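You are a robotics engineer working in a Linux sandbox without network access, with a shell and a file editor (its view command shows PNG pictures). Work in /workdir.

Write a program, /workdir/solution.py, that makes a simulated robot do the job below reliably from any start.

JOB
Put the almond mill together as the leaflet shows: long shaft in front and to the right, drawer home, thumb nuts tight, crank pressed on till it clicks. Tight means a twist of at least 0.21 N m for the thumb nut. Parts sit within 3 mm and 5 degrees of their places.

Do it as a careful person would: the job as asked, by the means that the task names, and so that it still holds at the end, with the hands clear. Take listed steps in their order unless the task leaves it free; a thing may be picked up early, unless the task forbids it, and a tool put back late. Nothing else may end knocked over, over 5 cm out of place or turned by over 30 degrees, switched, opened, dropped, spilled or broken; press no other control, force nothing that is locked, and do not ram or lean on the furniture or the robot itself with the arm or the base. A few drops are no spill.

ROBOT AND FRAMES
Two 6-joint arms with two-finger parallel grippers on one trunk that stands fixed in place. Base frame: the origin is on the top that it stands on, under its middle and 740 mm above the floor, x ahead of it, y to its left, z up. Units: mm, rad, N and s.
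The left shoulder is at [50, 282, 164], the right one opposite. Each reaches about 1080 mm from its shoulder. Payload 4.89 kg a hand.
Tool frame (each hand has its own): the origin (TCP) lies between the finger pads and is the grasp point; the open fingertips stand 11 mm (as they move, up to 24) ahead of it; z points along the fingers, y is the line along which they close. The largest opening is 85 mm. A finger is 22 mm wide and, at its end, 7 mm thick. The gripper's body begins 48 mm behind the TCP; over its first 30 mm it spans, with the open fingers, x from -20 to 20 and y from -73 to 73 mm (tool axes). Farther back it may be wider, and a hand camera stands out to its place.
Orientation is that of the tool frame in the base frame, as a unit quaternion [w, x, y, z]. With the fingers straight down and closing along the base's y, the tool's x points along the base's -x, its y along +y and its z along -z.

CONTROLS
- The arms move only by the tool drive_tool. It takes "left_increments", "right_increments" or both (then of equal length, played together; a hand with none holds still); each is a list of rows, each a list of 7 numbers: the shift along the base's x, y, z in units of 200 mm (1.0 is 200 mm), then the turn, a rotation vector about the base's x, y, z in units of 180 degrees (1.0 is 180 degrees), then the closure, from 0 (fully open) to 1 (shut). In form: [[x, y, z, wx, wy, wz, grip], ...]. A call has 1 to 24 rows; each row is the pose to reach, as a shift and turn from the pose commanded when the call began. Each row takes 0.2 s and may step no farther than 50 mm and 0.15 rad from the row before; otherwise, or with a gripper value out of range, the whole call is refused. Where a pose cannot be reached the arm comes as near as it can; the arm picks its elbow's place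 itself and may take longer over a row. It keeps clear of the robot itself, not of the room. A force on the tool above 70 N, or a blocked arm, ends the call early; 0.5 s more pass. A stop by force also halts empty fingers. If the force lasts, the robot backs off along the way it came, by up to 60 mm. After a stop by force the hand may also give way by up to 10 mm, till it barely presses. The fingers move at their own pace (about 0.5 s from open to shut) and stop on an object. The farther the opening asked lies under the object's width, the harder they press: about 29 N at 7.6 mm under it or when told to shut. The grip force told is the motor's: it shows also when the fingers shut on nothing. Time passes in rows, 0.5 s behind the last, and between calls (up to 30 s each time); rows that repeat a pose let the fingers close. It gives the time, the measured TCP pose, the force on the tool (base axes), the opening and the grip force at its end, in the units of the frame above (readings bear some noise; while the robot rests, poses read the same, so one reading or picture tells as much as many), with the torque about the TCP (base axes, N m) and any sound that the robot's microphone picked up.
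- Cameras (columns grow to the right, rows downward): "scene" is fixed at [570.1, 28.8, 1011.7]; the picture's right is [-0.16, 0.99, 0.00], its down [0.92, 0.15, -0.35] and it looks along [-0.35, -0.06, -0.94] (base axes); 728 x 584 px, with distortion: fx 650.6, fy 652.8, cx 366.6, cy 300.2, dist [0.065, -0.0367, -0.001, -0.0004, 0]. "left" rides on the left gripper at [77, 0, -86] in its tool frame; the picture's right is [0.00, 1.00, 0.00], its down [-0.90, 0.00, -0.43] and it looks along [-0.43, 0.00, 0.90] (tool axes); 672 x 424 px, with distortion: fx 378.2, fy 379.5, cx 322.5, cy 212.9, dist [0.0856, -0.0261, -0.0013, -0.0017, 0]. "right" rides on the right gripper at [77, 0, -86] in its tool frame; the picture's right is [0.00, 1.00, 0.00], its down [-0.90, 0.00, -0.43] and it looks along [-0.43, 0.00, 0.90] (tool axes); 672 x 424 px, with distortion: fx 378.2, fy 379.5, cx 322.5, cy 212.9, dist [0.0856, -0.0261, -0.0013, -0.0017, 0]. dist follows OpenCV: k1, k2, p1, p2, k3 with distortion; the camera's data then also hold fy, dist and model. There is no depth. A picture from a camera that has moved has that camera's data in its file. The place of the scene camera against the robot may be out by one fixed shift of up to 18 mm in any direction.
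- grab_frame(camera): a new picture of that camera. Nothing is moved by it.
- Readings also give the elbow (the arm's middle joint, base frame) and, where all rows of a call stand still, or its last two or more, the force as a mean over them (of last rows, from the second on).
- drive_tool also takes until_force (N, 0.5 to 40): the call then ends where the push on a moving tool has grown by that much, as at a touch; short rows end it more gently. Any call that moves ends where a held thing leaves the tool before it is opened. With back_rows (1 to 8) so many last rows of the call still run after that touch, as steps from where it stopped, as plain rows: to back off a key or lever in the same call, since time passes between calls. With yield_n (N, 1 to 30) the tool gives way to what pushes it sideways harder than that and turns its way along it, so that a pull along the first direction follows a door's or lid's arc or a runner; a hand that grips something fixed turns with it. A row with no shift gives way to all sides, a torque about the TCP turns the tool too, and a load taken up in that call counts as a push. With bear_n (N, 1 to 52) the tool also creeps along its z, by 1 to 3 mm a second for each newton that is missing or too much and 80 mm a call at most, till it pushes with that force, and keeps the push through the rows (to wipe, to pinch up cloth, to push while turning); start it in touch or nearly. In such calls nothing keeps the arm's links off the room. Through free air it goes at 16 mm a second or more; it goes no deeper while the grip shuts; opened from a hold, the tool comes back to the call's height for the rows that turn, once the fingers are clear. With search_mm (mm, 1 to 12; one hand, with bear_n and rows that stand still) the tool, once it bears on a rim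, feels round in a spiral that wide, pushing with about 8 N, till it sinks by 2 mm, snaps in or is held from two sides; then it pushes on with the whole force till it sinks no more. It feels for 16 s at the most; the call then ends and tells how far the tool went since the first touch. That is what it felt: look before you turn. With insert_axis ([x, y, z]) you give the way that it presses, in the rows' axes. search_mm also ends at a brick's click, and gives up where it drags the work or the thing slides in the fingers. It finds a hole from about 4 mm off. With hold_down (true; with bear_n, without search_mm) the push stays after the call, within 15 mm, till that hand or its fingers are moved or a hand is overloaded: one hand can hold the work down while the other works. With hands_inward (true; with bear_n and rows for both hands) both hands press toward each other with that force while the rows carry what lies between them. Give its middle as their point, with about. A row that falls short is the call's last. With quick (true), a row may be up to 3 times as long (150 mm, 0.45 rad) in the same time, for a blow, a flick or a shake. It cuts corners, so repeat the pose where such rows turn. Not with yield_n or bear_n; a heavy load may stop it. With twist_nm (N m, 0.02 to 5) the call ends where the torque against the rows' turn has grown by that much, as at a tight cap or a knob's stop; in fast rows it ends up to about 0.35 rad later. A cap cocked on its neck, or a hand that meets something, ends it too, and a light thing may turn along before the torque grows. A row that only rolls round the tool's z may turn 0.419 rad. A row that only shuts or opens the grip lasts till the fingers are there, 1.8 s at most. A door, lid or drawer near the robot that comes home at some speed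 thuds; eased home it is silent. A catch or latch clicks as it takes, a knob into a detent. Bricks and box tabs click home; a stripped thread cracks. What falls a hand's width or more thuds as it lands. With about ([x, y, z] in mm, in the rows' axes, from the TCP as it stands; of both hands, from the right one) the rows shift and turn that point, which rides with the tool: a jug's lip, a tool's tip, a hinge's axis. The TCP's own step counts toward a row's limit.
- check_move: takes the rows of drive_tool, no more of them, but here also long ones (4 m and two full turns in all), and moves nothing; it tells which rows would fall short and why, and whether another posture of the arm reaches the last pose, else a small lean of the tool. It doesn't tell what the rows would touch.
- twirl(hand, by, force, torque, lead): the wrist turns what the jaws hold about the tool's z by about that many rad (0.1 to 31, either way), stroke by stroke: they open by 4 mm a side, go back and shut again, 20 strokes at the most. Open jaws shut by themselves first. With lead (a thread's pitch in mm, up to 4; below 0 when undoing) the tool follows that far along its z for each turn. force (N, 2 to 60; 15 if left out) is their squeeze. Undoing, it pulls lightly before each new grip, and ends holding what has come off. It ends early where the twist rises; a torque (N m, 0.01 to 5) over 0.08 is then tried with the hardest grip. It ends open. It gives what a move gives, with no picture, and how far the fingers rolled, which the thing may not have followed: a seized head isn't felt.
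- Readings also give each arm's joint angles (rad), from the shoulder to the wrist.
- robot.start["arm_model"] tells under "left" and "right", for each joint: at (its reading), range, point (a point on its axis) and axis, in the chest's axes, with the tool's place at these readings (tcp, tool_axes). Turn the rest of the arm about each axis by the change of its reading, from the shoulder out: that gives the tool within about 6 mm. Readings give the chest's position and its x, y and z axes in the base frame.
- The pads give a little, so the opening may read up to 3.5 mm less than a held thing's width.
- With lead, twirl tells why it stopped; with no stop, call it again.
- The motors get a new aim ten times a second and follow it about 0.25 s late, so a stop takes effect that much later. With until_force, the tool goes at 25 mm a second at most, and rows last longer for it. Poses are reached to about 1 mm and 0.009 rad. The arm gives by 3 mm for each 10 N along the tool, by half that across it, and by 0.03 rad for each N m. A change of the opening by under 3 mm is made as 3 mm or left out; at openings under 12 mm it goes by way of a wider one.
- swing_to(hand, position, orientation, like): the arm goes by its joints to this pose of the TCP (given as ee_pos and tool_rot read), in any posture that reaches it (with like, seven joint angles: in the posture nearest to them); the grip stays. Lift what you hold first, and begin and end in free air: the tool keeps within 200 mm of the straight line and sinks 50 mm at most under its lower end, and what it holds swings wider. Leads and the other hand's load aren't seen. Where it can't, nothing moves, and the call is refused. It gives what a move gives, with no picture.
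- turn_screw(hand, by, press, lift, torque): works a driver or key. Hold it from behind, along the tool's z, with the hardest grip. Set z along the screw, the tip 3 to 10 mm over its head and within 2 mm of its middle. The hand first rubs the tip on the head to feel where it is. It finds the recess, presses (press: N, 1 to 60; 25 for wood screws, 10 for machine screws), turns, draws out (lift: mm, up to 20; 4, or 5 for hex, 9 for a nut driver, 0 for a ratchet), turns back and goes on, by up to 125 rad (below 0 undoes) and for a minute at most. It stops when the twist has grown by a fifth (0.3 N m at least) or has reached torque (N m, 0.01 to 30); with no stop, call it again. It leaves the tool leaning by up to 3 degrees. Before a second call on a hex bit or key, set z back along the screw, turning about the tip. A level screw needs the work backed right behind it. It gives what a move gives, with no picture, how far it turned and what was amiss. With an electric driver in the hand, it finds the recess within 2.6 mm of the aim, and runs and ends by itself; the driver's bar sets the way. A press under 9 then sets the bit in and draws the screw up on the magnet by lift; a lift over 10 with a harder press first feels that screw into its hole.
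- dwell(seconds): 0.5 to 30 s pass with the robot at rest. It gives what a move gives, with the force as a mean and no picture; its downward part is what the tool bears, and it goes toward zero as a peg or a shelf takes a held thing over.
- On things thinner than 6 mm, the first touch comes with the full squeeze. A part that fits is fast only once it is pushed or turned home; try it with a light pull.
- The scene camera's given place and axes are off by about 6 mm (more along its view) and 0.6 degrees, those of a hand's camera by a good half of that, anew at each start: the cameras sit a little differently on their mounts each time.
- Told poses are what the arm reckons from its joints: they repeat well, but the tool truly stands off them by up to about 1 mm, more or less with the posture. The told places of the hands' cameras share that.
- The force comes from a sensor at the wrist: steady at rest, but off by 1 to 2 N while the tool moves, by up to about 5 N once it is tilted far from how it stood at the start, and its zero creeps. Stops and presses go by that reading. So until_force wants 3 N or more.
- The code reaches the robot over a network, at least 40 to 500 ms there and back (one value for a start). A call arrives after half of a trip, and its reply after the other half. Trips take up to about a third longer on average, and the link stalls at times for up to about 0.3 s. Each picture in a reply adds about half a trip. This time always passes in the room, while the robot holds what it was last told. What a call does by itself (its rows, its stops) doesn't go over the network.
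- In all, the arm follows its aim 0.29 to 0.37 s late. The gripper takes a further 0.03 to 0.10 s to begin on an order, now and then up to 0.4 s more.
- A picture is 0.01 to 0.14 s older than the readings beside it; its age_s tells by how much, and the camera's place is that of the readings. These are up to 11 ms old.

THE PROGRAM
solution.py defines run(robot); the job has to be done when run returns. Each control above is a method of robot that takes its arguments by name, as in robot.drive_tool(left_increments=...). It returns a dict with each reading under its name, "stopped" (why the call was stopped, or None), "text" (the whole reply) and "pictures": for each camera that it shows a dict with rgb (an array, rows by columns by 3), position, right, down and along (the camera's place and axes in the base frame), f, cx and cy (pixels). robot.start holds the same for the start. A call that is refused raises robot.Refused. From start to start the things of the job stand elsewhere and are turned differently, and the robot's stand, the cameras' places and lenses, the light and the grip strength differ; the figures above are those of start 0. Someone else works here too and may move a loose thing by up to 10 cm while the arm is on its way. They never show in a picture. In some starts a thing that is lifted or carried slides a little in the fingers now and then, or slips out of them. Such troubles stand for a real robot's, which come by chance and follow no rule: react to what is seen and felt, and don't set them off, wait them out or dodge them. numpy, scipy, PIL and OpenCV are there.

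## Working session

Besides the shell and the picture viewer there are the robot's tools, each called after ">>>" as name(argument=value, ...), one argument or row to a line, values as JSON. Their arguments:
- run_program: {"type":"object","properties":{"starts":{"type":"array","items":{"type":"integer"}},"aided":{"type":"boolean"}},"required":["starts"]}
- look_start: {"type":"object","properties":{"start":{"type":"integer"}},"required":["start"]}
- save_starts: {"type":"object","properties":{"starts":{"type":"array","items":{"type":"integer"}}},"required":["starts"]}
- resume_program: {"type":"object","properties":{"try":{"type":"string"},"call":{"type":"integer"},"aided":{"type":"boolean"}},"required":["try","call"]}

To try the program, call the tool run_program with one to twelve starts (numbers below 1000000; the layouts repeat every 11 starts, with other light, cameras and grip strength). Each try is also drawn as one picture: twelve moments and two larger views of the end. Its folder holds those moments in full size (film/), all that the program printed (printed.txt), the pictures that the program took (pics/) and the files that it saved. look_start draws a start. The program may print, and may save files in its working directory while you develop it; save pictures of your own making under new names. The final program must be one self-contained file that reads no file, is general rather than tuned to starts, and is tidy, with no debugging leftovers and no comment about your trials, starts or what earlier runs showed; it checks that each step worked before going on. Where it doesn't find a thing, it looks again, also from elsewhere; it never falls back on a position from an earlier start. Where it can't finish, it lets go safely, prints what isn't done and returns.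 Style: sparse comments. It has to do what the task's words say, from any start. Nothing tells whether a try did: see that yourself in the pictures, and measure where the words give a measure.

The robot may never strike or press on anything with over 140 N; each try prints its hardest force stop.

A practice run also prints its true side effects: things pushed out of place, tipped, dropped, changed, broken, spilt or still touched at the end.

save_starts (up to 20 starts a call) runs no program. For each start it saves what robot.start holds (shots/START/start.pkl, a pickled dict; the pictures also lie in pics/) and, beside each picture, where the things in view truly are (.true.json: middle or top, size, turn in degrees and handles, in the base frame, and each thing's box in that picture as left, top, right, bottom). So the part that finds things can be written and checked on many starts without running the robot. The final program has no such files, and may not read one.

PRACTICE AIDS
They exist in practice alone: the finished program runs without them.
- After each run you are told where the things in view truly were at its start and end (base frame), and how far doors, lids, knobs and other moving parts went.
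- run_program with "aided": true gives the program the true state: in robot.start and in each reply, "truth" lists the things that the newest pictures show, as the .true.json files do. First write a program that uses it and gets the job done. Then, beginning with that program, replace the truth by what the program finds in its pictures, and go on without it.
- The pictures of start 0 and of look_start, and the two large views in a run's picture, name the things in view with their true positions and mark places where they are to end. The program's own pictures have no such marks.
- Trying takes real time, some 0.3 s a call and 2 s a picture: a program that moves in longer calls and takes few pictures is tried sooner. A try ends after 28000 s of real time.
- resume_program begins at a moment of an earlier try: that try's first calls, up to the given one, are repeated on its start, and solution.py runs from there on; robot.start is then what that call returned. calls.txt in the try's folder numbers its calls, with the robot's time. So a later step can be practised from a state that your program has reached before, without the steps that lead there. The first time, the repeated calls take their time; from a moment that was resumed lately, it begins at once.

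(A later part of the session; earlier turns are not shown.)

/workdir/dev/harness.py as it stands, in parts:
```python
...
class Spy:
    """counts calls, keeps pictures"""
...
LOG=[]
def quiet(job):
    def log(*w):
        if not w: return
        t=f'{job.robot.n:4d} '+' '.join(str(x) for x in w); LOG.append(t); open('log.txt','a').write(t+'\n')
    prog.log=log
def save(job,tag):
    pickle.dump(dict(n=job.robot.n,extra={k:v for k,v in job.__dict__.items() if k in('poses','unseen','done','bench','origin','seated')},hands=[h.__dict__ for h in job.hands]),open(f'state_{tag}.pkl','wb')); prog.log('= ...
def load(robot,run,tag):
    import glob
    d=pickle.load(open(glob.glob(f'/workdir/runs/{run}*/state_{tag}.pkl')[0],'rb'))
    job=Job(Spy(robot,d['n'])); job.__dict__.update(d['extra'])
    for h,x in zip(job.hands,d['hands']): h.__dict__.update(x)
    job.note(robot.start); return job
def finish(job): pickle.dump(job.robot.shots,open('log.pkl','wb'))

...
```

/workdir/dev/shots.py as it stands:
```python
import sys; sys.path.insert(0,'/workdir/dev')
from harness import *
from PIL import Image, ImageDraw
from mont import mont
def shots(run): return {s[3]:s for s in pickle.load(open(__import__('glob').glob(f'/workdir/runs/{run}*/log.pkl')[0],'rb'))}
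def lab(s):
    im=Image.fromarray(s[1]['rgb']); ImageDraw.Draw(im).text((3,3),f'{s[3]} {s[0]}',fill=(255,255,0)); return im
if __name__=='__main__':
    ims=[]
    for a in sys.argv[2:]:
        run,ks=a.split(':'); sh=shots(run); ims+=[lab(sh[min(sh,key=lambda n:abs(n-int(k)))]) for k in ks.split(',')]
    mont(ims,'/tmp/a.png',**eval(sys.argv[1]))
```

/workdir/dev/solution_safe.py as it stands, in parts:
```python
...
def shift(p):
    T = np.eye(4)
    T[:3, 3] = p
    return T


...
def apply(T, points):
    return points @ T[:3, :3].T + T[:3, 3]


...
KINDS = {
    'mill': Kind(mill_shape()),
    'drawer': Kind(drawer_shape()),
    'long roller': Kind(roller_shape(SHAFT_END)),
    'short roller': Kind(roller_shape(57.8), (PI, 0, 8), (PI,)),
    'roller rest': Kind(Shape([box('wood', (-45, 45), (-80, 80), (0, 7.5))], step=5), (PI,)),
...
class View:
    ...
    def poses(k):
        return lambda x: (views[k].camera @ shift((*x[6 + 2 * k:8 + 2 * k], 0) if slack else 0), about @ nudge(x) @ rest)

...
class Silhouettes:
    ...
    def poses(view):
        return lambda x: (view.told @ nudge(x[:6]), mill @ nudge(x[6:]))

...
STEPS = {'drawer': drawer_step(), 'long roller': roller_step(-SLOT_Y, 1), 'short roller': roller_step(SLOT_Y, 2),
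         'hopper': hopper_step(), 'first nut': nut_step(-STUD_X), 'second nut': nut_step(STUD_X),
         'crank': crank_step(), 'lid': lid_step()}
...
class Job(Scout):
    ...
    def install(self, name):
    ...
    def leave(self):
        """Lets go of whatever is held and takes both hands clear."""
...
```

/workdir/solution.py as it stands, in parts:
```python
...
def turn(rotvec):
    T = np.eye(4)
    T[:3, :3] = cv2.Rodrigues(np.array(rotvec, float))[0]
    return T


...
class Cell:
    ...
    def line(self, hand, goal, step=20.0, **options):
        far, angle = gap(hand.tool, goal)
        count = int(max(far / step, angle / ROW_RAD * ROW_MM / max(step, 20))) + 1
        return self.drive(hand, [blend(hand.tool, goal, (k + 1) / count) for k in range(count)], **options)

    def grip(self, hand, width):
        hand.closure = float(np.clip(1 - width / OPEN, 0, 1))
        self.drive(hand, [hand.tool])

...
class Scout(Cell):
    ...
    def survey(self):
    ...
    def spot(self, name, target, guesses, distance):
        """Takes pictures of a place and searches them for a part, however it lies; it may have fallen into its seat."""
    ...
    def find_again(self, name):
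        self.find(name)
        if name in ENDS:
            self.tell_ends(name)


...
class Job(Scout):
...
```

```bash
cd /workdir && grep -n '' runs/056_start98/log.txt | awk -F: '$2+0>=135 && $2+0<=185' | cut -c1-220; ls /tmp/*.pkl
```

```text
65: 135   mill [ 0.98  1.27 -0.85] 0.77
66: 137   mill [-0.59  0.39  0.09] 0.75
67: 137 check short roller [-0.01 -0.04  0.42] [-0.   -1.06  0.65] 0.76
68: 137 == state short_roller call 137 t 368.2
69: 137 plan hopper left [ 330. -310.  330.] room 5.0 lean 0 0
70: 140 glance hopper 70.3 [0.57 1.01 0.15] 0.1 0.76
71: 144 glance hopper 55.9 [ 0.13 -0.25 -0.02] 0.0 0.72
72: 148   held [1.42 0.8  5.98] [-0.27 -0.22 -0.17] 0.72 0.63
73: 148   mill [ 0.86 -0.07  0.12] 0.68
74: 150   held [ 0.4  -0.06  0.17] [ 0.12 -0.04  0.05] 0.63 0.72
75: 150   mill [1.09 0.34 0.08] 0.7
76: 153   [153] drive_tool stopped: stopped in row 2 (left hand): it sank and bears again, or is held from two sides; the commanded pose is now the measured one
77: 153   [153] extra {'the left tool went since the first touch': [1.7, -2.2, 0.0]}
78: 153 seat hopper short 6.8 [1.24 1.34 6.78] [-0.1 -0.1 -2. ]
79: 155   held [-0.18  0.31  5.6 ] [-0.44 -0.79  0.46] 0.72 0.72
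80: 155   mill [ 0.84 -0.05  0.04] 0.64
81: 156   [156] drive_tool stopped: stopped in row 1 (left hand): the held thing left the tool; the commanded pose is now the measured one
82: 156 PRINT Trying again: the hopper slipped out of the hand.
83: 162 spot hopper [215.78   9.05 132.45] 3 (array([217.76,  70.86,  69.05]), 83, 24.2) 0.21
84: 169 spot hopper [217.76  70.86  69.05] 3 (array([272.97,  81.52,  27.9 ]), 0, 0.0) 0.1
85: 175 spot hopper [214.39   9.36 139.99] 3 (array([231.9 ,  60.38, 105.21]), 91, 23.2) 0.32
86: 182 spot hopper [231.9   60.38 105.21] 3 (array([239.34, -48.71,  94.59]), 93, 9.5) 0.24
/tmp/047_start23.pkl
/tmp/047_start28.pkl
/tmp/047_start30.pkl
/tmp/b.pkl
/tmp/b2.pkl
/tmp/rec.pkl
```

View /workdir/runs/057_start98/film.png

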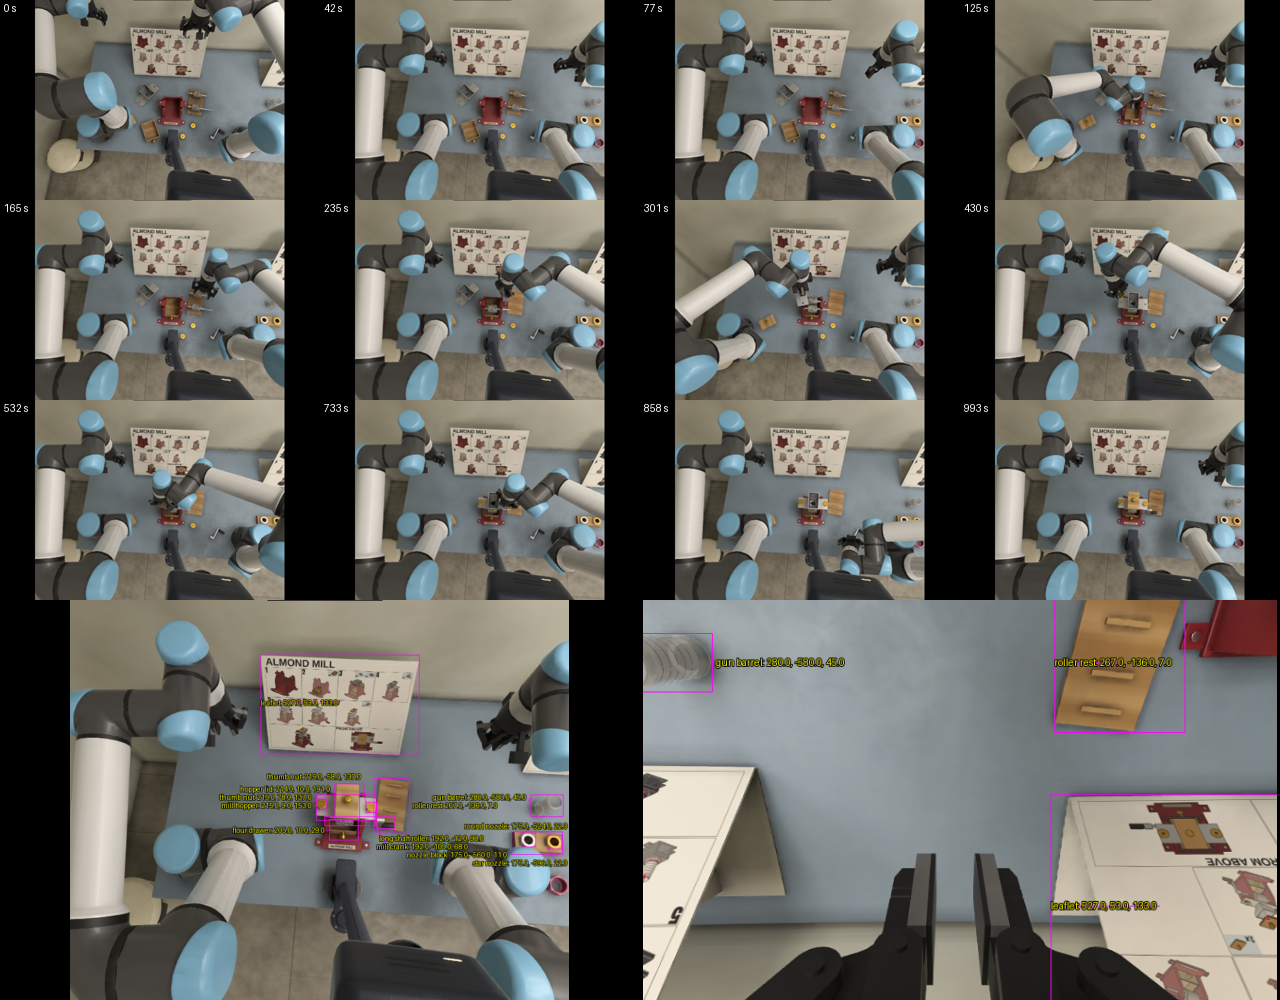

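```bash
cd /workdir && cp solution.py dev/solution_safe.py && cat > dev/driver_r98.py <<'E'
import sys; sys.path.insert(0,'/workdir/dev')
from harness import *
def run(robot):
    job=load(robot,'056_start98','short_roller'); quiet(job)
    prog.print=lambda *a:(print(*a),prog.log('PRINT',*a))
    for h in job.hands: h.closure=1.0 if h.width<1 else 1-h.width/85
    c=np.array([215.78,9.05,132.45]); k=KINDS['hopper'].shape
    p=job.poses['mill']@STEPS['hopper'].home
    job.poses['hopper']=shift(c-apply(p,k.middle))@p
    try:
        job.find_again('hopper'); job.install('hopper'); job.install('first nut'); job.leave()
    finally: finish(job); print('\n'.join(l[:150] for l in LOG if '  mill' not in l and '  held' not in l))
E
cp dev/driver_r98.py solution.py
```

```text
(no output)
```

>>> resume_program(
  try="056_start98",
  call=156,
)

```text
start 98: the program ran to its end; ended at 786 s after 165 calls; force stops 0; side effects: none; picture: runs/058_start98/film.png
truly, at the start (base frame, mm): flour drawer middle [63.0, 124.0, 21.0], turned -67.0 degrees; short shaft roller middle [309.0, -141.0, 30.0], turned -5.0 degrees; long shaft roller middle [223.0, -154.0, 30.0], turned 9.0 degrees; mill hopper middle [300.0, 169.0, 28.0], turned 141.0 degrees; hopper lid middle [114.0, 271.0, 17.0], turned -148.0 degrees; thumb nut middle [52.0, -61.0, 9.0], turned -99.0 degrees; thumb nut middle [118.0, -121.0, 9.0], turned -77.0 degrees; mill crank middle [74.0, -263.0, 9.0], turned -29.0 degrees; leaflet middle [527.0, 53.0, 133.0], turned -89.0 degrees; roller rest middle [267.0, -136.0, 7.0], turned -96.0 degrees
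truly, at the end (base frame, mm): flour drawer middle [205.0, 10.0, 29.0], turned -90.0 degrees; short shaft roller middle [237.0, 10.0, 98.0], turned 0.0 degrees; long shaft roller middle [192.0, -13.0, 98.0], turned 0.0 degrees; mill hopper middle [214.0, 9.0, 153.0], turned -90.0 degrees; hopper lid middle [114.0, 271.0, 17.0], turned -148.0 degrees; thumb nut middle [52.0, -61.0, 9.0], turned -102.0 degrees; thumb nut middle [215.0, 78.0, 137.0], turned -113.0 degrees; mill crank middle [74.0, -263.0, 9.0], turned -29.0 degrees; roller rest middle [267.0, -136.0, 7.0], turned -96.0 degrees; gun barrel middle [280.0, -580.0, 45.0], turned -90.0 degrees; round nozzle middle [175.0, -524.0, 22.0], turned -90.0 degrees; leaflet middle [527.0, 53.0, 133.0], turned -89.0 degrees; nozzle block middle [175.0, -560.0, 11.0], turned -90.0 degrees; star nozzle middle [175.0, -596.0, 22.0], turned -90.0 degrees
 [330. 310. 330.] room 5.0 lean 5 0
 182 glance first nut 42.2 [0.36 0.57 0.22] 5.0 0.81
 186 glance first nut 27.4 [-0.18  0.74  0.18] 0.2 0.69
 192 seat first nut short 0.2 [-0.35 -0.1   0.24] [0.9 0.7 1. ]
 194 choose right 2.2782757122160326
 202   stroke False 27.7 0.04 zero -0.01 [-4.3 -0.3  1.6] [-0.35  2.01  0.63]
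 206   stroke False 27.4 0.02 zero -0.01 [-2.2  0.5 -0.3] [-0.45  1.21  0.63]
 210   stroke False 28.1 0.04 zero -0.03 [-2.5  0.3  0.6] [-0.55  1.61 -0.17]
 214   stroke False 27.4 0.01 zero -0.01 [1.3 0.1 0.4] [-0.75  1.21  0.13]
 218   stroke False 27.7 -0.0 zero -0.01 [1.4 3.3 0.6] [-1.05  1.01  0.53]
 222   stroke False 28.1 0.01 zero -0.0 [1.8 0.2 0.8] [-0.95  1.11  0.33]
 226   stroke False 27.4 0.04 zero -0.01 [1.5 0.4 0.3] [-0.85  1.01  0.03]
 230   stroke False 28.1 0.04 zero -0.01 [5.1 1.3 0.6] [-0.75  0.91  0.43]
 234   stroke False 27.7 0.03 zero -0.01 [1.4 0.2 0.4] [-0.55  0.71  0.13]
 238   stroke False 27.7 0.03 zero 0.0 [1.8 0.3 0.4] [-0.65  0.71  0.13]
 242   stroke False 28.1 0.02 zero 0.01 [1.4 0.8 0. ] [-0.85  0.81  0.63]
 246   stroke False 27.4 0.02 zero 0.0 [ 1.6 -0.3  0.7] [-0.75  1.11  0.33]
 250   stroke False 27.7 0.01 zero 0.01 [1.3 0.3 0.9] [-0.75  0.91  0.43]
 254   stroke False 27.7 0.02 zero 0.01 [1.2 0.4 1. ] [-0.65  1.21  0.23]
 258   stroke False 27.4 0.03 zero -0.01 [1.8 0.5 0.5] [-0.85  1.21  0.53]
 262   stroke False 28.1 0.05 zero -0.0 [1.7 0.6 0.2] [-0.75  1.31  0.13]
 266   stroke False 27.4 -0.02 zero 0.0 [ 1.7 -0.7 -0.5] [-0.55  0.91  0.83]
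 270   stroke False 27.7 0.01 zero 0.0 [1.6 0.1 1.3] [-0.65  1.21  0.33]
 274   stroke False 28.1 0.01 zero 0.03 [ 1.  -0.6  0.2] [-0.75  0.91  0.43]
 278   [278] drive_tool stopped: stopped in row 5 (right hand): the torque grew by the amount asked; the commanded pose is now the measured one
 278   stroke True 27.4 -0.11 zero -0.0 [ 2.9 -0.2  0.7] [-1.15  0.41  0.43]
 282   pull 0.15 zero -0.03 [-0.9 -3.2  0.7]
 283   pull 0.15 zero -0.03 [-1.6 -3.6  1.6]
 284   pull 0.17 zero -0.02 [-1.4 -4.5  1.1]
 285   pull 0.22 zero -0.02 [-0.9 -4.8  1.2]
 286   pull 0.19 zero -0.03 [-0.7 -3.5  0.5]
 287   pull 0.17 zero -0.02 [-1.8 -4.5  2. ]
 288   pull 0.11 zero -0.02 [-0.9 -4.1  2.3]
 289   pull -0.04 zero -0.03 [-2.  -4.6  0.8]
 290   pull 0.13 zero -0.03 [-1.4 -0.1  1.8]
 291   pull 0.2 zero -0.02 [-1.3 -1.2  0.6]
 292   pull 0.28 zero -0.03 [-2.  -4.1  0.7]
 293   pull 0.28 zero -0.02 [-0.6 -3.6  0.6]
 301 check first nut [0.23 0.65 0.22] [ 0.63 -2.94 -0.  ] 0.67
```

```bash
cd /workdir && cp dev/solution_safe.py solution.py && cmp solution.py /tmp/final.py
```

```text
(no output)
```

>>> run_program(
  starts=[100,101,102,103,104,105,106,107,108,109,110],
)

```text
start 100: the program ran to its end; ended at 835 s after 425 calls; force stops 0; side effects: none; picture: runs/059_start100/film.png
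truly, at the start (base frame, mm): flour drawer middle [88.0, 171.0, 21.0], turned -90.0 degrees; short shaft roller middle [278.0, -147.0, 30.0], turned -10.0 degrees; long shaft roller middle [191.0, -152.0, 30.0], turned 4.0 degrees; mill hopper middle [290.0, 158.0, 28.0], turned -155.0 degrees; hopper lid middle [216.0, 338.0, 17.0], turned -122.0 degrees; thumb nut middle [-2.0, -77.0, 9.0], turned -88.0 degrees; thumb nut middle [47.0, -84.0, 9.0], turned -101.0 degrees; mill crank middle [62.0, -278.0, 9.0], turned -21.0 degrees; leaflet middle [499.0, 94.0, 133.0], turned -91.0 degrees; roller rest middle [237.0, -138.0, 7.0], turned -102.0 degrees
truly, at the end (base frame, mm): flour drawer middle [205.0, 10.0, 29.0], turned -90.0 degrees; long shaft roller middle [192.0, -13.0, 98.0], turned 180.0 degrees; mill hopper middle [215.0, 10.0, 153.0], turned 90.0 degrees; hopper lid middle [216.0, 10.0, 191.0], turned 90.0 degrees; thumb nut middle [215.0, -58.0, 137.0], turned -144.0 degrees; thumb nut middle [215.0, 78.0, 137.0], turned 173.0 degrees; mill crank middle [193.0, -110.0, 68.0], turned 1.0 degrees; leaflet middle [499.0, 94.0, 133.0], turned -91.0 degrees; roller rest middle [237.0, -138.0, 7.0], turned -102.0 degrees; gun barrel middle [280.0, -580.0, 45.0], turned -90.0 degrees; round nozzle middle [175.0, -524.0, 22.0], turned -90.0 degrees; nozzle block middle [175.0, -560.0, 11.0], turned -90.0 degrees; star nozzle middle [175.0, -596.0, 22.0], turned -90.0 degrees
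The almond mill is together.

start 101: the program ran to its end; ended at 894 s after 444 calls; force stops 0; side effects: none; picture: runs/059_start101/film.png
truly, at the start (base frame, mm): flour drawer middle [34.0, 133.0, 21.0], turned -97.0 degrees; short shaft roller middle [322.0, -226.0, 30.0], turned 6.0 degrees; long shaft roller middle [241.0, -257.0, 30.0], turned 21.0 degrees; mill hopper middle [288.0, 217.0, 28.0], turned -125.0 degrees; hopper lid middle [128.0, 292.0, 17.0], turned 161.0 degrees; thumb nut middle [173.0, -90.0, 9.0], turned -73.0 degrees; thumb nut middle [3.0, -131.0, 9.0], turned -32.0 degrees; leaflet middle [502.0, 28.0, 133.0], turned -85.0 degrees; roller rest middle [281.0, -230.0, 7.0], turned -85.0 degrees
truly, at the end (base frame, mm): flour drawer middle [205.0, 10.0, 29.0], turned -90.0 degrees; short shaft roller middle [238.0, 11.0, 98.0], turned -1.0 degrees; long shaft roller middle [192.0, -12.0, 98.0], turned -180.0 degrees; mill hopper middle [215.0, 10.0, 153.0], turned 90.0 degrees; hopper lid middle [214.0, 10.0, 191.0], turned -90.0 degrees; thumb nut middle [215.0, 78.0, 137.0], turned 172.0 degrees; thumb nut middle [215.0, -58.0, 137.0], turned -117.0 degrees; mill crank middle [192.0, -110.0, 68.0], turned 179.0 degrees; roller rest middle [281.0, -230.0, 7.0], turned -85.0 degrees; gun barrel middle [280.0, -580.0, 45.0], turned -90.0 degrees; round nozzle middle [175.0, -524.0, 22.0], turned -90.0 degrees; leaflet middle [502.0, 28.0, 133.0], turned -85.0 degrees; nozzle block middle [175.0, -560.0, 11.0], turned -90.0 degrees; star nozzle middle [175.0, -596.0, 22.0], turned -90.0 degrees
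The almond mill is together.

start 102: the program ran to its end; ended at 1021 s after 440 calls; force stops 0; side effects: none; picture: runs/059_start102/film.png
truly, at the start (base frame, mm): flour drawer middle [315.0, -81.0, 21.0], turned 80.0 degrees; short shaft roller middle [61.0, 232.0, 30.0], turned 171.0 degrees; long shaft roller middle [148.0, 241.0, 30.0], turned -174.0 degrees; mill hopper middle [41.0, -168.0, 28.0], turned 104.0 degrees; hopper lid middle [243.0, -233.0, 17.0], turned -13.0 degrees; thumb nut middle [187.0, -78.0, 9.0], turned 29.0 degrees; thumb nut middle [300.0, 84.0, 9.0], turned -28.0 degrees; mill crank middle [316.0, 263.0, 9.0], turned 167.0 degrees
truly, at the end (base frame, mm): flour drawer middle [145.0, 39.0, 29.0], turned 91.0 degrees; short shaft roller middle [112.0, 40.0, 98.0], turned 0.0 degrees; long shaft roller middle [158.0, 62.0, 98.0], turned 0.0 degrees; mill hopper middle [136.0, 40.0, 153.0], turned 90.0 degrees; hopper lid middle [136.0, 40.0, 191.0], turned 90.0 degrees; thumb nut middle [135.0, 108.0, 137.0], turned 95.0 degrees; thumb nut middle [135.0, -28.0, 137.0], turned 67.0 degrees; mill crank middle [157.0, 159.0, 68.0], turned -179.0 degrees; roller rest middle [103.0, 225.0, 7.0], turned 80.0 degrees
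Trying again: the hopper slipped out of the hand.
The almond mill is together.

start 103: the program ran to its end; ended at 1044 s after 466 calls; force stops 0; side effects: none; picture: runs/059_start103/film.png
truly, at the start (base frame, mm): flour drawer middle [45.0, 130.0, 21.0], turned -60.0 degrees; short shaft roller middle [250.0, -199.0, 30.0], turned 2.0 degrees; long shaft roller middle [166.0, -224.0, 30.0], turned 17.0 degrees; mill hopper middle [226.0, 232.0, 28.0], turned -116.0 degrees; hopper lid middle [23.0, 293.0, 17.0], turned -127.0 degrees; thumb nut middle [91.0, -115.0, 9.0], turned -64.0 degrees; thumb nut middle [37.0, -125.0, 9.0], turned -57.0 degrees; mill crank middle [19.0, -271.0, 9.0], turned -30.0 degrees; leaflet middle [440.0, 22.0, 133.0], turned -96.0 degrees; roller rest middle [208.0, -200.0, 7.0], turned -89.0 degrees
truly, at the end (base frame, mm): flour drawer middle [155.0, 10.0, 29.0], turned -90.0 degrees; long shaft roller middle [142.0, -12.0, 98.0], turned 180.0 degrees; mill hopper middle [164.0, 10.0, 153.0], turned 90.0 degrees; hopper lid middle [165.0, 10.0, 191.0], turned -90.0 degrees; thumb nut middle [165.0, -58.0, 137.0], turned -89.0 degrees; thumb nut middle [165.0, 78.0, 137.0], turned -113.0 degrees; mill crank middle [141.0, -110.0, 68.0], turned 180.0 degrees; roller rest middle [208.0, -200.0, 7.0], turned -89.0 degrees; leaflet middle [440.0, 22.0, 133.0], turned -96.0 degrees; gun barrel middle [230.0, -580.0, 45.0], turned -90.0 degrees
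Trying again: the fingers missed the crank.
Trying again: the crank slipped out of the hand.
The almond mill is together.

start 104: the program ran to its end; ended at 1119 s after 526 calls; force stops 0; side effects: none; picture: runs/059_start104/film.png
truly, at the start (base frame, mm): flour drawer middle [239.0, 114.0, 21.0], turned -14.0 degrees; short shaft roller middle [309.0, -210.0, 30.0], turned 5.0 degrees; long shaft roller middle [226.0, -238.0, 30.0], turned 19.0 degrees; mill hopper middle [261.0, 325.0, 28.0], turned 65.0 degrees; hopper lid middle [17.0, 255.0, 17.0], turned -5.0 degrees; thumb nut middle [128.0, -162.0, 9.0], turned -61.0 degrees; thumb nut middle [14.0, -177.0, 9.0], turned -88.0 degrees; leaflet middle [507.0, -31.0, 133.0], turned -88.0 degrees; roller rest middle [267.0, -213.0, 7.0], turned -87.0 degrees
truly, at the end (base frame, mm): flour drawer middle [205.0, -40.0, 29.0], turned -90.0 degrees; short shaft roller middle [237.0, -40.0, 98.0], turned 0.0 degrees; long shaft roller middle [192.0, -62.0, 98.0], turned 0.0 degrees; mill hopper middle [215.0, -40.0, 153.0], turned -90.0 degrees; hopper lid middle [215.0, -40.0, 191.0], turned -90.0 degrees; thumb nut middle [215.0, 28.0, 137.0], turned -89.0 degrees; thumb nut middle [215.0, -108.0, 137.0], turned -47.0 degrees; mill crank middle [192.0, -159.0, 68.0], turned 169.0 degrees; roller rest middle [267.0, -213.0, 7.0], turned -87.0 degrees; leaflet middle [507.0, -31.0, 133.0], turned -88.0 degrees; round nozzle middle [175.0, -574.0, 22.0], turned -90.0 degrees; gun barrel middle [280.0, -630.0, 45.0], turned -90.0 degrees
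Trying again: the second nut slipped out of the hand.
Trying again: the second nut slipped out of the hand.
Trying again: the second nut slipped out of the hand.
Trying again: the crank slipped out of the hand.
The almond mill is together.

start 105: the program ran to its end; ended at 1026 s after 464 calls; force stops 0; side effects: none; picture: runs/059_start105/film.png
truly, at the start (base frame, mm): flour drawer middle [34.0, 127.0, 21.0], turned -92.0 degrees; short shaft roller middle [271.0, -194.0, 30.0], turned -3.0 degrees; long shaft roller middle [185.0, -211.0, 30.0], turned 12.0 degrees; mill hopper middle [341.0, 305.0, 28.0], turned 138.0 degrees; hopper lid middle [83.0, 261.0, 17.0], turned 86.0 degrees; thumb nut middle [164.0, -49.0, 9.0], turned -115.0 degrees; thumb nut middle [80.0, -150.0, 9.0], turned -122.0 degrees; mill crank middle [66.0, -246.0, 9.0], turned 1.0 degrees; leaflet middle [449.0, -38.0, 133.0], turned -92.0 degrees
truly, at the end (base frame, mm): flour drawer middle [205.0, 61.0, 29.0], turned -90.0 degrees; short shaft roller middle [238.0, 61.0, 98.0], turned -1.0 degrees; long shaft roller middle [192.0, 38.0, 98.0], turned -180.0 degrees; mill hopper middle [214.0, 61.0, 153.0], turned -90.0 degrees; hopper lid middle [215.0, 61.0, 191.0], turned 91.0 degrees; thumb nut middle [215.0, -8.0, 137.0], turned -172.0 degrees; thumb nut middle [215.0, 128.0, 137.0], turned -179.0 degrees; mill crank middle [191.0, -60.0, 68.0], turned 180.0 degrees; roller rest middle [229.0, -191.0, 7.0], turned -94.0 degrees; gun barrel middle [280.0, -530.0, 45.0], turned -90.0 degrees; round nozzle middle [175.0, -474.0, 22.0], turned -90.0 degrees; leaflet middle [449.0, -38.0, 133.0], turned -92.0 degrees; nozzle block middle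 [175.0, -510.0, 11.0], turned -90.0 degrees; star nozzle middle [175.0, -546.0, 22.0], turned -90.0 degrees
Trying again: the left arm has no free way.
Trying again: the left arm has no free way.
The almond mill is together.

start 106: the program ran to its end; ended at 1054 s after 484 calls; force stops 0; side effects: none; picture: runs/059_start106/film.png
truly, at the start (base frame, mm): flour drawer middle [61.0, 141.0, 21.0], turned -58.0 degrees; short shaft roller middle [311.0, -146.0, 30.0], turned -10.0 degrees; long shaft roller middle [224.0, -153.0, 30.0], turned 5.0 degrees; mill hopper middle [281.0, 166.0, 28.0], turned -63.0 degrees; hopper lid middle [44.0, 260.0, 17.0], turned 97.0 degrees; thumb nut middle [52.0, -66.0, 9.0], turned 72.0 degrees; thumb nut middle [116.0, -118.0, 9.0], turned 142.0 degrees; mill crank middle [125.0, -297.0, 9.0], turned 13.0 degrees; leaflet middle [498.0, -49.0, 133.0], turned -85.0 degrees; roller rest middle [270.0, -138.0, 7.0], turned -101.0 degrees
truly, at the end (base frame, mm): flour drawer middle [205.0, 11.0, 29.0], turned -90.0 degrees; long shaft roller middle [192.0, -13.0, 98.0], turned 180.0 degrees; mill hopper middle [215.0, 10.0, 153.0], turned 90.0 degrees; hopper lid middle [215.0, 9.0, 191.0], turned 90.0 degrees; thumb nut middle [215.0, 78.0, 137.0], turned 135.0 degrees; thumb nut middle [215.0, -58.0, 137.0], turned 132.0 degrees; mill crank middle [193.0, -110.0, 68.0], turned 0.0 degrees; roller rest middle [270.0, -138.0, 7.0], turned -101.0 degrees; leaflet middle [498.0, -49.0, 133.0], turned -85.0 degrees; gun barrel middle [280.0, -580.0, 45.0], turned -90.0 degrees; round nozzle middle [175.0, -524.0, 22.0], turned -90.0 degrees; nozzle block middle [175.0, -560.0, 11.0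], turned -90.0 degrees; star nozzle middle [175.0, -596.0, 22.0], turned -90.0 degrees
Trying again: the fingers missed the second nut.
Trying again: the second nut slipped out of the hand.
The almond mill is together.

start 107: the program ran to its end; ended at 726 s after 251 calls; force stops 0; side effects: none; picture: runs/059_start107/film.png
truly, at the start (base frame, mm): flour drawer middle [110.0, 135.0, 21.0], turned -79.0 degrees; short shaft roller middle [332.0, -192.0, 30.0], turned -2.0 degrees; long shaft roller middle [247.0, -210.0, 30.0], turned 13.0 degrees; mill hopper middle [274.0, 242.0, 28.0], turned 84.0 degrees; hopper lid middle [100.0, 297.0, 17.0], turned 31.0 degrees; thumb nut middle [147.0, -224.0, 9.0], turned -22.0 degrees; thumb nut middle [103.0, -103.0, 9.0], turned 102.0 degrees; mill crank middle [140.0, -305.0, 9.0], turned -26.0 degrees; leaflet middle [515.0, 70.0, 133.0], turned -91.0 degrees; roller rest middle [290.0, -189.0, 7.0], turned -93.0 degrees
truly, at the end (base frame, mm): flour drawer middle [205.0, 10.0, 29.0], turned -90.0 degrees; short shaft roller middle [237.0, 10.0, 98.0], turned -1.0 degrees; long shaft roller middle [192.0, -14.0, 98.0], turned 1.0 degrees; mill hopper middle [240.0, 238.0, 38.0], turned 45.0 degrees; hopper lid middle [100.0, 297.0, 17.0], turned 31.0 degrees; thumb nut middle [147.0, -224.0, 9.0], turned -22.0 degrees; thumb nut middle [103.0, -103.0, 9.0], turned 102.0 degrees; mill crank middle [140.0, -305.0, 9.0], turned -26.0 degrees; roller rest middle [290.0, -189.0, 7.0], turned -93.0 degrees; leaflet middle [515.0, 70.0, 133.0], turned -91.0 degrees; gun barrel middle [280.0, -580.0, 45.0], turned -90.0 degrees; round nozzle middle [175.0, -524.0, 22.0],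 turned -90.0 degrees; nozzle block middle [175.0, -560.0, 11.0], turned -90.0 degrees
Trying again: the hopper slipped out of the hand.
Stopped: the hopper was not found.
Not done: hopper, first nut, second nut, crank, lid.

start 108: the program ran to its end; ended at 935 s after 454 calls; force stops 0; side effects: none; picture: runs/059_start108/film.png
truly, at the start (base frame, mm): flour drawer middle [48.0, 173.0, 21.0], turned -93.0 degrees; short shaft roller middle [310.0, -240.0, 30.0], turned -7.0 degrees; long shaft roller middle [224.0, -251.0, 30.0], turned 8.0 degrees; mill hopper middle [297.0, 191.0, 28.0], turned 61.0 degrees; thumb nut middle [130.0, -172.0, 9.0], turned 19.0 degrees; thumb nut middle [186.0, -133.0, 9.0], turned -78.0 degrees; mill crank middle [84.0, -274.0, 9.0], turned -4.0 degrees; leaflet middle [499.0, 14.0, 133.0], turned -87.0 degrees; roller rest middle [269.0, -234.0, 7.0], turned -98.0 degrees
truly, at the end (base frame, mm): flour drawer middle [205.0, 11.0, 29.0], turned -90.0 degrees; long shaft roller middle [192.0, -13.0, 98.0], turned -180.0 degrees; mill hopper middle [215.0, 10.0, 153.0], turned -90.0 degrees; hopper lid middle [214.0, 11.0, 191.0], turned 90.0 degrees; thumb nut middle [215.0, 78.0, 137.0], turned -72.0 degrees; thumb nut middle [215.0, -58.0, 137.0], turned -74.0 degrees; mill crank middle [191.0, -110.0, 68.0], turned 180.0 degrees; roller rest middle [269.0, -234.0, 7.0], turned -98.0 degrees; gun barrel middle [280.0, -580.0, 45.0], turned -90.0 degrees; round nozzle middle [175.0, -524.0, 22.0], turned -90.0 degrees; leaflet middle [499.0, 14.0, 133.0], turned -87.0 degrees; nozzle block middle [175.0, -560.0, 11.0], turned -90.0 degrees; star nozzle middle [175.0, -596.0, 22.0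], turned -90.0 degrees
The almond mill is together.

start 109: the program ran to its end; ended at 948 s after 460 calls; force stops 0; side effects: none; picture: runs/059_start109/film.png
truly, at the start (base frame, mm): flour drawer middle [63.0, 124.0, 21.0], turned -67.0 degrees; short shaft roller middle [309.0, -141.0, 30.0], turned -5.0 degrees; long shaft roller middle [223.0, -154.0, 30.0], turned 9.0 degrees; mill hopper middle [300.0, 169.0, 28.0], turned 141.0 degrees; thumb nut middle [52.0, -61.0, 9.0], turned -99.0 degrees; thumb nut middle [118.0, -121.0, 9.0], turned -77.0 degrees; mill crank middle [74.0, -263.0, 9.0], turned -29.0 degrees; leaflet middle [527.0, 53.0, 133.0], turned -89.0 degrees; roller rest middle [267.0, -136.0, 7.0], turned -96.0 degrees
truly, at the end (base frame, mm): flour drawer middle [205.0, 10.0, 29.0], turned -90.0 degrees; short shaft roller middle [237.0, 10.0, 98.0], turned -1.0 degrees; long shaft roller middle [192.0, -12.0, 98.0], turned -180.0 degrees; mill hopper middle [215.0, 9.0, 153.0], turned -90.0 degrees; hopper lid middle [215.0, 9.0, 191.0], turned -90.0 degrees; thumb nut middle [215.0, 78.0, 137.0], turned -37.0 degrees; thumb nut middle [215.0, -58.0, 137.0], turned -163.0 degrees; mill crank middle [191.0, -109.0, 68.0], turned 180.0 degrees; roller rest middle [267.0, -136.0, 7.0], turned -96.0 degrees; gun barrel middle [280.0, -580.0, 45.0], turned -90.0 degrees; round nozzle middle [175.0, -524.0, 22.0], turned -90.0 degrees; leaflet middle [527.0, 53.0, 133.0], turned -89.0 degrees; nozzle block middle [175.0, -560.0, 11.0], turned -90.0 degrees; star nozzle middle [175.0, -596.0, 22.0], turned -90.0 degrees
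Trying again: the crank slipped out of the hand.
The almond mill is together.

start 110: the program ran to its end; ended at 1156 s after 454 calls; force stops 0; side effects: none; picture: runs/059_start110/film.png
truly, at the start (base frame, mm): flour drawer middle [267.0, -94.0, 21.0], turned 100.0 degrees; short shaft roller middle [34.0, 247.0, 30.0], turned 153.0 degrees; long shaft roller middle [119.0, 228.0, 30.0], turned 167.0 degrees; mill hopper middle [61.0, -168.0, 28.0], turned 105.0 degrees; hopper lid middle [314.0, -273.0, 17.0], turned 142.0 degrees; thumb nut middle [320.0, 62.0, 9.0], turned 126.0 degrees; thumb nut middle [285.0, 195.0, 9.0], turned 103.0 degrees; mill crank middle [259.0, 302.0, 9.0], turned -179.0 degrees
truly, at the end (base frame, mm): flour drawer middle [145.0, 42.0, 29.0], turned 90.0 degrees; short shaft roller middle [113.0, 40.0, 98.0], turned 0.0 degrees; long shaft roller middle [158.0, 63.0, 98.0], turned 0.0 degrees; mill hopper middle [135.0, 40.0, 153.0], turned 90.0 degrees; hopper lid middle [135.0, 39.0, 191.0], turned 90.0 degrees; thumb nut middle [135.0, 108.0, 137.0], turned -140.0 degrees; thumb nut middle [135.0, -28.0, 137.0], turned -159.0 degrees; mill crank middle [157.0, 160.0, 68.0], turned -179.0 degrees; roller rest middle [71.0, 227.0, 7.0], turned 62.0 degrees
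Trying again: the drawer is not where it was.
The almond mill is together.
```

```bash
cd /workdir && ls runs/059_start107 runs/059_start107/pics | head -120; sed -n 100,150p runs/059_start107/calls.txt | tr '\n' ';'
```

```text
runs/059_start107:
calls.txt
film
film.png
pics
printed.txt
solution.py

runs/059_start107/pics:
000_left.json
000_left.png
000_right.json
000_right.png
000_scene.json
000_scene.png
004_left.json
004_left.png
005_right.json
005_right.png
008_left.json
008_left.png
009_right.json
009_right.png
010_scene.json
010_scene.png
014_left.json
014_left.png
016_left.json
016_left.png
020_left.json
020_left.png
024_right.json
024_right.png
027_right.json
027_right.png
031_right.json
031_right.png
034_right.json
034_right.png
040_left.json
040_left.png
043_left.json
043_left.png
048_left.json
048_left.png
053_left.json
053_left.png
055_left.json
055_left.png
072_left.json
072_left.png
074_left.json
074_left.png
077_left.json
077_left.png
083_right.json
083_right.png
087_right.json
087_right.png
091_right.json
091_right.png
093_right.json
093_right.png
096_right.json
096_right.png
103_right.json
103_right.png
105_right.json
105_right.png
107_right.json
107_right.png
111_right.json
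111_right.png
115_right.json
115_right.png
120_right.json
120_right.png
122_right.json
122_right.png
129_right.json
129_right.png
134_left.json
134_left.png
136_left.json
136_left.png
139_left.json
139_left.png
144_left.json
144_left.png
149_left.json
149_left.png
151_left.json
151_left.png
154_left.json
154_left.png
157_left.json
157_left.png
159_left.json
159_left.png
161_left.json
161_left.png
164_left.json
164_left.png
166_left.json
166_left.png
168_left.json
168_left.png
171_left.json
171_left.png
173_left.json
173_left.png
175_left.json
175_left.png
177_left.json
177_left.png
180_left.json
180_left.png
182_left.json
182_left.png
184_left.json
100 229.2 s drive_tool;101 234.3 s drive_tool;102 236.4 s drive_tool;103 237.4 s drive_tool;104 239.5 s drive_tool;105 239.6 s grab_frame;106 245.9 s drive_tool;107 247.4 s drive_tool;108 253.5 s drive_tool;109 253.6 s grab_frame;110 258.1 s drive_tool;111 258.2 s grab_frame;112 264.4 s drive_tool;113 265.7 s drive_tool;114 265.8 s grab_frame;115 266.8 s drive_tool;116 270.6 s drive_tool;117 272.2 s drive_tool;118 272.3 s grab_frame;119 273.9 s drive_tool;120 283.4 s drive_tool;121 287.0 s drive_tool;122 287.1 s grab_frame;123 291.9 s drive_tool;124 292.0 s grab_frame;125 297.7 s drive_tool;126 300.4 s drive_tool;127 300.5 s grab_frame;128 309.7 s drive_tool;129 309.8 s grab_frame;130 314.5 s drive_tool;131 314.6 s grab_frame;132 318.8 s drive_tool;133 318.9 s grab_frame;134 328.8 s drive_tool;135 328.9 s grab_frame;136 333.3 s drive_tool;137 333.4 s grab_frame;138 337.3 s drive_tool;139 337.4 s grab_frame;140 348.2 s drive_tool;141 348.3 s grab_frame;142 352.2 s drive_tool;143 352.2 s grab_frame;144 356.6 s drive_tool;145 356.7 s grab_frame;146 363.9 s drive_tool;147 364.0 s grab_frame;148 367.9 s drive_tool;149 368.0 s grab_frame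;150 372.3 s drive_tool;
```

View /workdir/runs/059_start107/film.png

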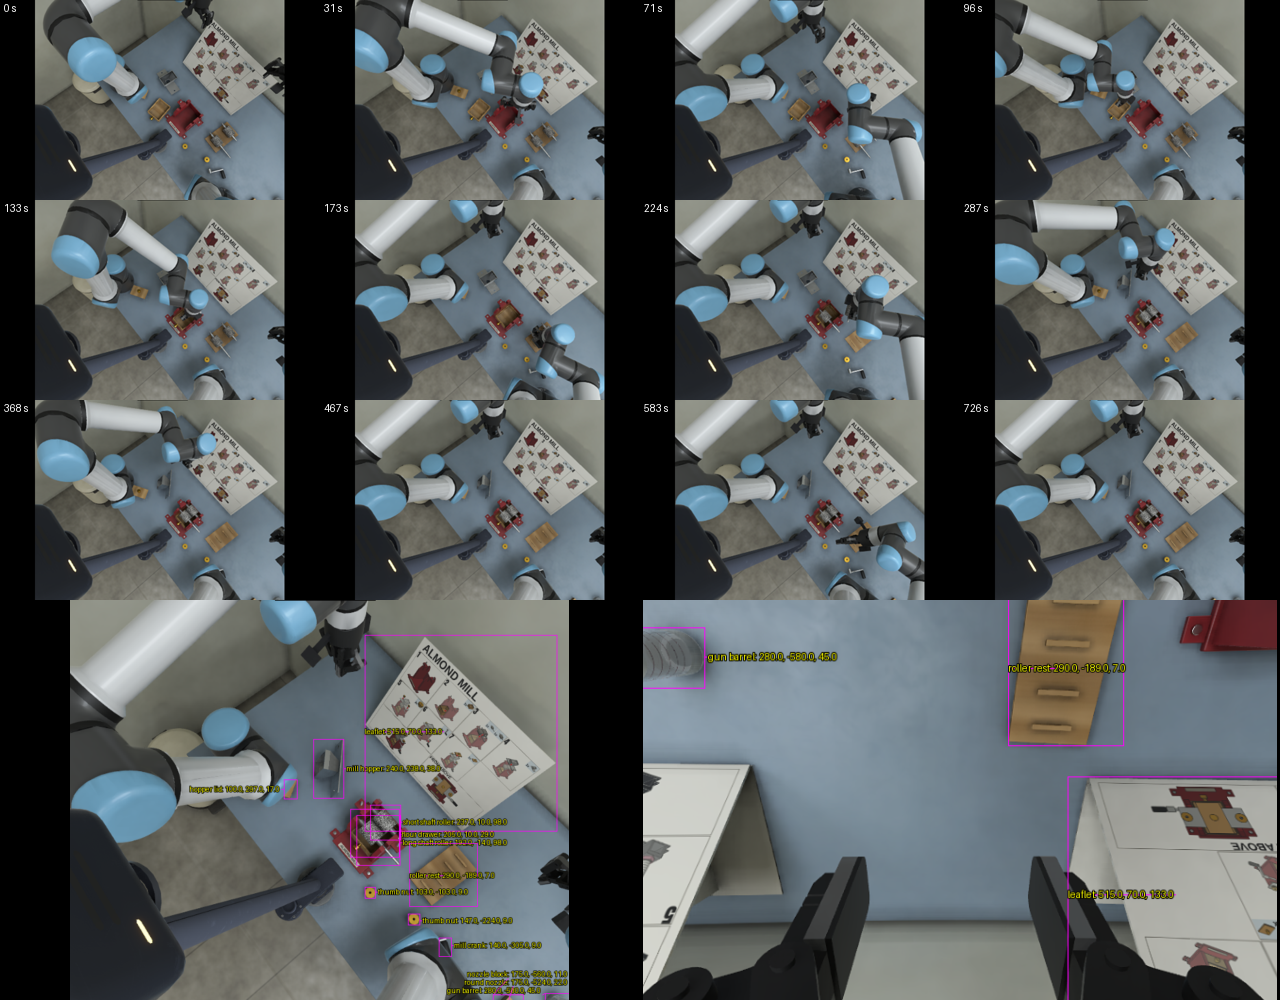

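```bash
cd /workdir && ls runs/059_start107/pics/*.png | sed -n 22,50p | xargs -n1 basename | tr '\n' ' '; python3 - <<'E'
from PIL import Image
import glob
fs=sorted(glob.glob('/workdir/runs/059_start107/pics/*.png'))
fs=[f for f in fs if 134<=int(f.split('/')[-1][:3])<=161]
print([f.split('/')[-1] for f in fs])
ims=[Image.open(f).resize((504,318)) for f in fs[:9]]
W=Image.new('RGB',(504*3,318*3))
for i,im in enumerate(ims): W.paste(im,(504*(i%3),318*(i//3)))
W.save('/tmp/a.png')
E
cat dev/spot_eval.py; cat dev/replay.py
```

```text
074_left.png 077_left.png 083_right.png 087_right.png 091_right.png 093_right.png 096_right.png 103_right.png 105_right.png 107_right.png 111_right.png 115_right.png 120_right.png 122_right.png 129_right.png 134_left.png 136_left.png 139_left.png 144_left.png 149_left.png 151_left.png 154_left.png 157_left.png 159_left.png 161_left.png 164_left.png 166_left.png 168_left.png 171_left.png ['134_left.png', '136_left.png', '139_left.png', '144_left.png', '149_left.png', '151_left.png', '154_left.png', '157_left.png', '159_left.png', '161_left.png']
import sys; sys.path.insert(0,'/workdir/dev')
from replay import *
import glob,re,time
part=int(sys.argv[1]); k=0
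for d in sorted(sum((glob.glob(f'/workdir/runs/{p}*') for p in sys.argv[2:]),[]),reverse=True):
    run=d.split('/')[-1]; L=open(d+'/log.txt').read().splitlines(); tag=None; prev=''
    for l in L:
        if '== state' in l: tag=l.split()[3]
        m=re.match(r'\s*(\d+) spot (.*?) \[(.*?)\] (\d) (.*)',l)
        if m and tag and ('Trying' in prev):
            k+=1
            if k%2==part:
                n,name,target=int(m[1]),m[2],np.array(m[3].split(),float)
                job,sh=state(run,tag,n); views=[view_of(job,sh[i]) for i in [i for i in sorted(sh) if i<=n][-3:]]
                seat=job.poses['mill']@STEPS[name].seats[0]; kind=KINDS[name.replace('long','short')]
                g=[shift(target)@turn(rotvec(job.poses[name]))@shift(-kind.shape.middle)]+[seat]*bool(norm(seat[:3,3]-target)<162)
                t=time.time(); p,s=search_fallen(kind,views,job.things(name),[(c-162,c+162) for c in target[:2]],g)
                print(run,name,len(g),'old',re.sub(r'\s+',' ',m[5]).replace('array',''),'new',None if p is None else (apply(p,kind.shape.middle).round(),round(np.degrees(tipping(p)))),round(s,2),f'{time.time()-t:.0f}s',flush=True)
        if 'extra' not in l: prev=l
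import sys; sys.path.insert(0,'/workdir/dev')
from shots import *
def state(run,tag,n):
    import glob
    d=pickle.load(open(glob.glob(f'/workdir/runs/{run}*/state_{tag}.pkl')[0],'rb')); sh=shots(run)
    class R: pass
    r=R(); r.start=sh[n][2]; job=Job(r); job.__dict__.update(d['extra'])
    for h,x in zip(job.hands,d['hands']): h.mount=x['mount']
    return job,sh
def view_of(job,s):
    job.note(s[2]); hand=next((h for h in job.hands if h.side==s[0]),None)
    return View(s[1],POST+[p for h in job.hands for p in h.body(h is hand)],hand.mount if hand else np.eye(4))
def nearest(job,hand,q,pts,but=()):
    arm,T=links(hand.side,q); out=[]; named=[(n,KINDS[n].shape,p) for n,p in job.poses.items() if n not in but]+[(f'post{i}',*p) for i,p in enumerate(POST)]+[('kerb',*k) for k in KERBS]
    for k,l in enumerate(arm[3:],3):
        b,r=link_balls([l]); out+=[((s.distance(apply(inv(p),b[0]))-r).min(),f'link{k}',n) for n,s,p in named]
    P=apply(T[0],pts)
    for n,s,p in named:
        D=s.distance(apply(inv(p),P)); out.append((D.min(),f'tool{pts[D.argmin()].round()}',n))
    w,wr=link_balls(arm[6:])
    out+=[(link_distance(l,P[None]).min()-22,'tool',f'own{k}') for k,l in enumerate(arm[:6])]+[((link_distance(l,w)-wr).min()-33,'wrist',f'own{k}') for k,l in enumerate(arm[:3])]
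    return [(round(float(d),1),a,b) for d,a,b in sorted(out)[:3]]
```

View /tmp/a.png

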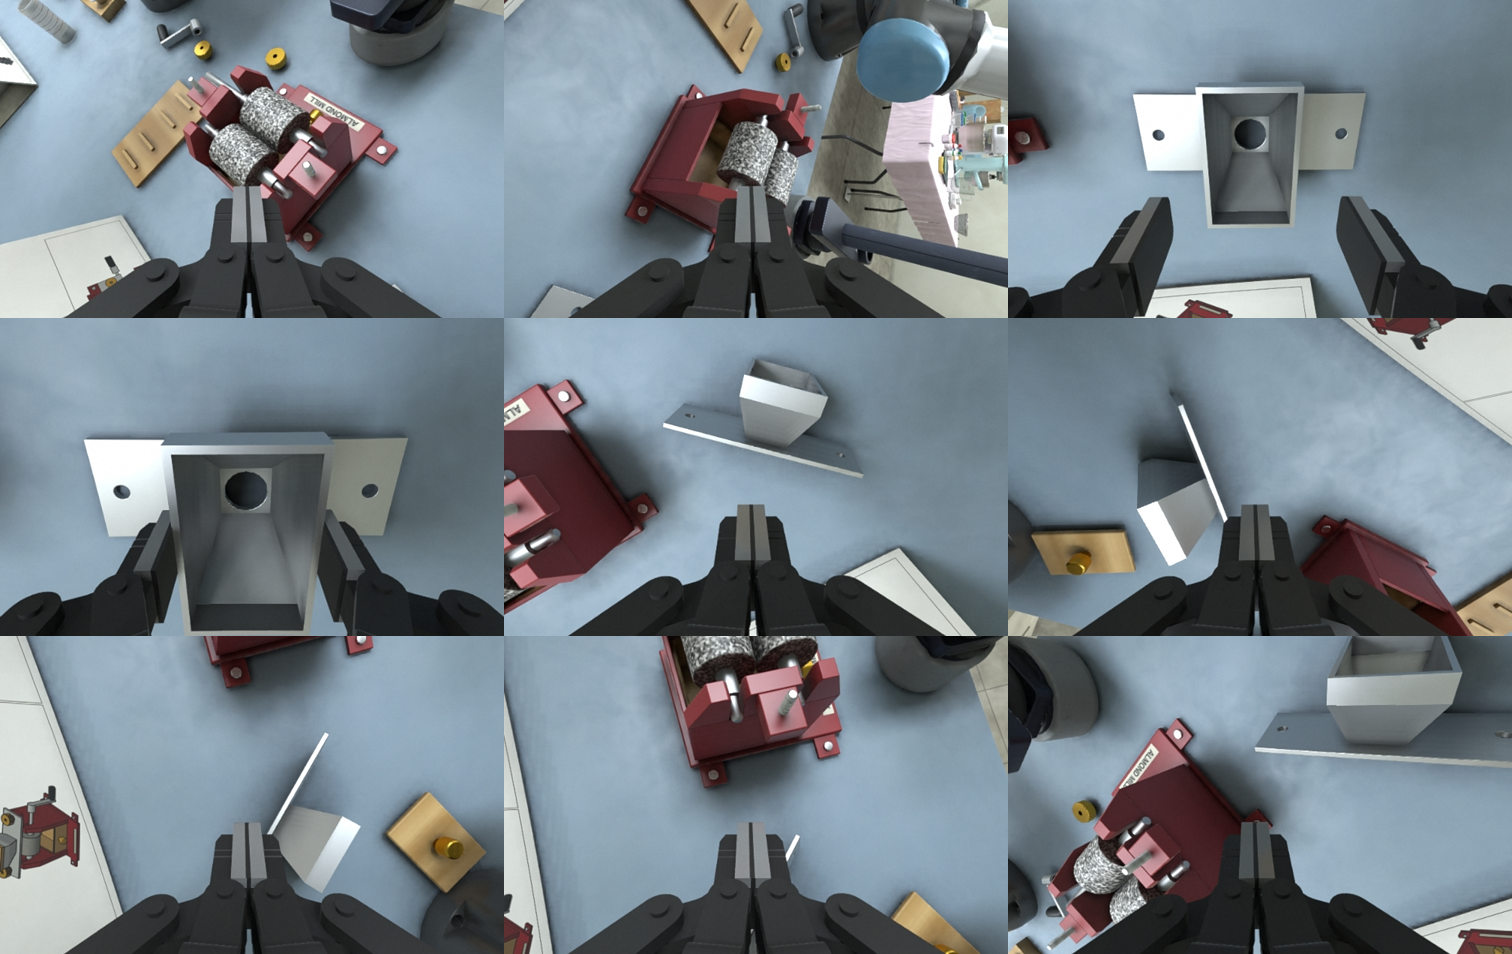

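```bash
cd /workdir && cat > dev/driver_r107.py <<'E'
import sys; sys.path.insert(0,'/workdir/dev')
from harness import *
def run(robot):
    job=Job(Spy(robot,121)); quiet(job)
    prog.print=lambda *a:(print(*a),prog.log('PRINT',*a))
    for h in job.hands: h.closure=1.0 if h.width<1 else 1-h.width/85
    try:
        for h in job.hands:
            job.line(h,shift(80*Z)@h.tool); job.grip(h,85)
        job.find=lambda n:None; job.tell_ends=lambda *n:None
        job.survey(); del job.find, job.tell_ends
        for n in ('drawer','long roller','short roller'):
            job.poses[n]=job.poses['mill']@STEPS[n].home; job.done.append(n)
        job.grip(job.hands[0],0)
        job.poses['hopper']=shift((255,215,0))@turn(1.0*Z)
        save(job,'pre')
        t=np.array([255,215,28.])
        for k in range(3): job.spot('hopper',t+k*np.array([-20,20,0]),[job.poses['hopper']],270)
    finally: finish(job); print('\n'.join(l[:150] for l in LOG if '  mill' not in l and '  held' not in l))
E
cp dev/driver_r107.py solution.py
```

```text
(no output)
```

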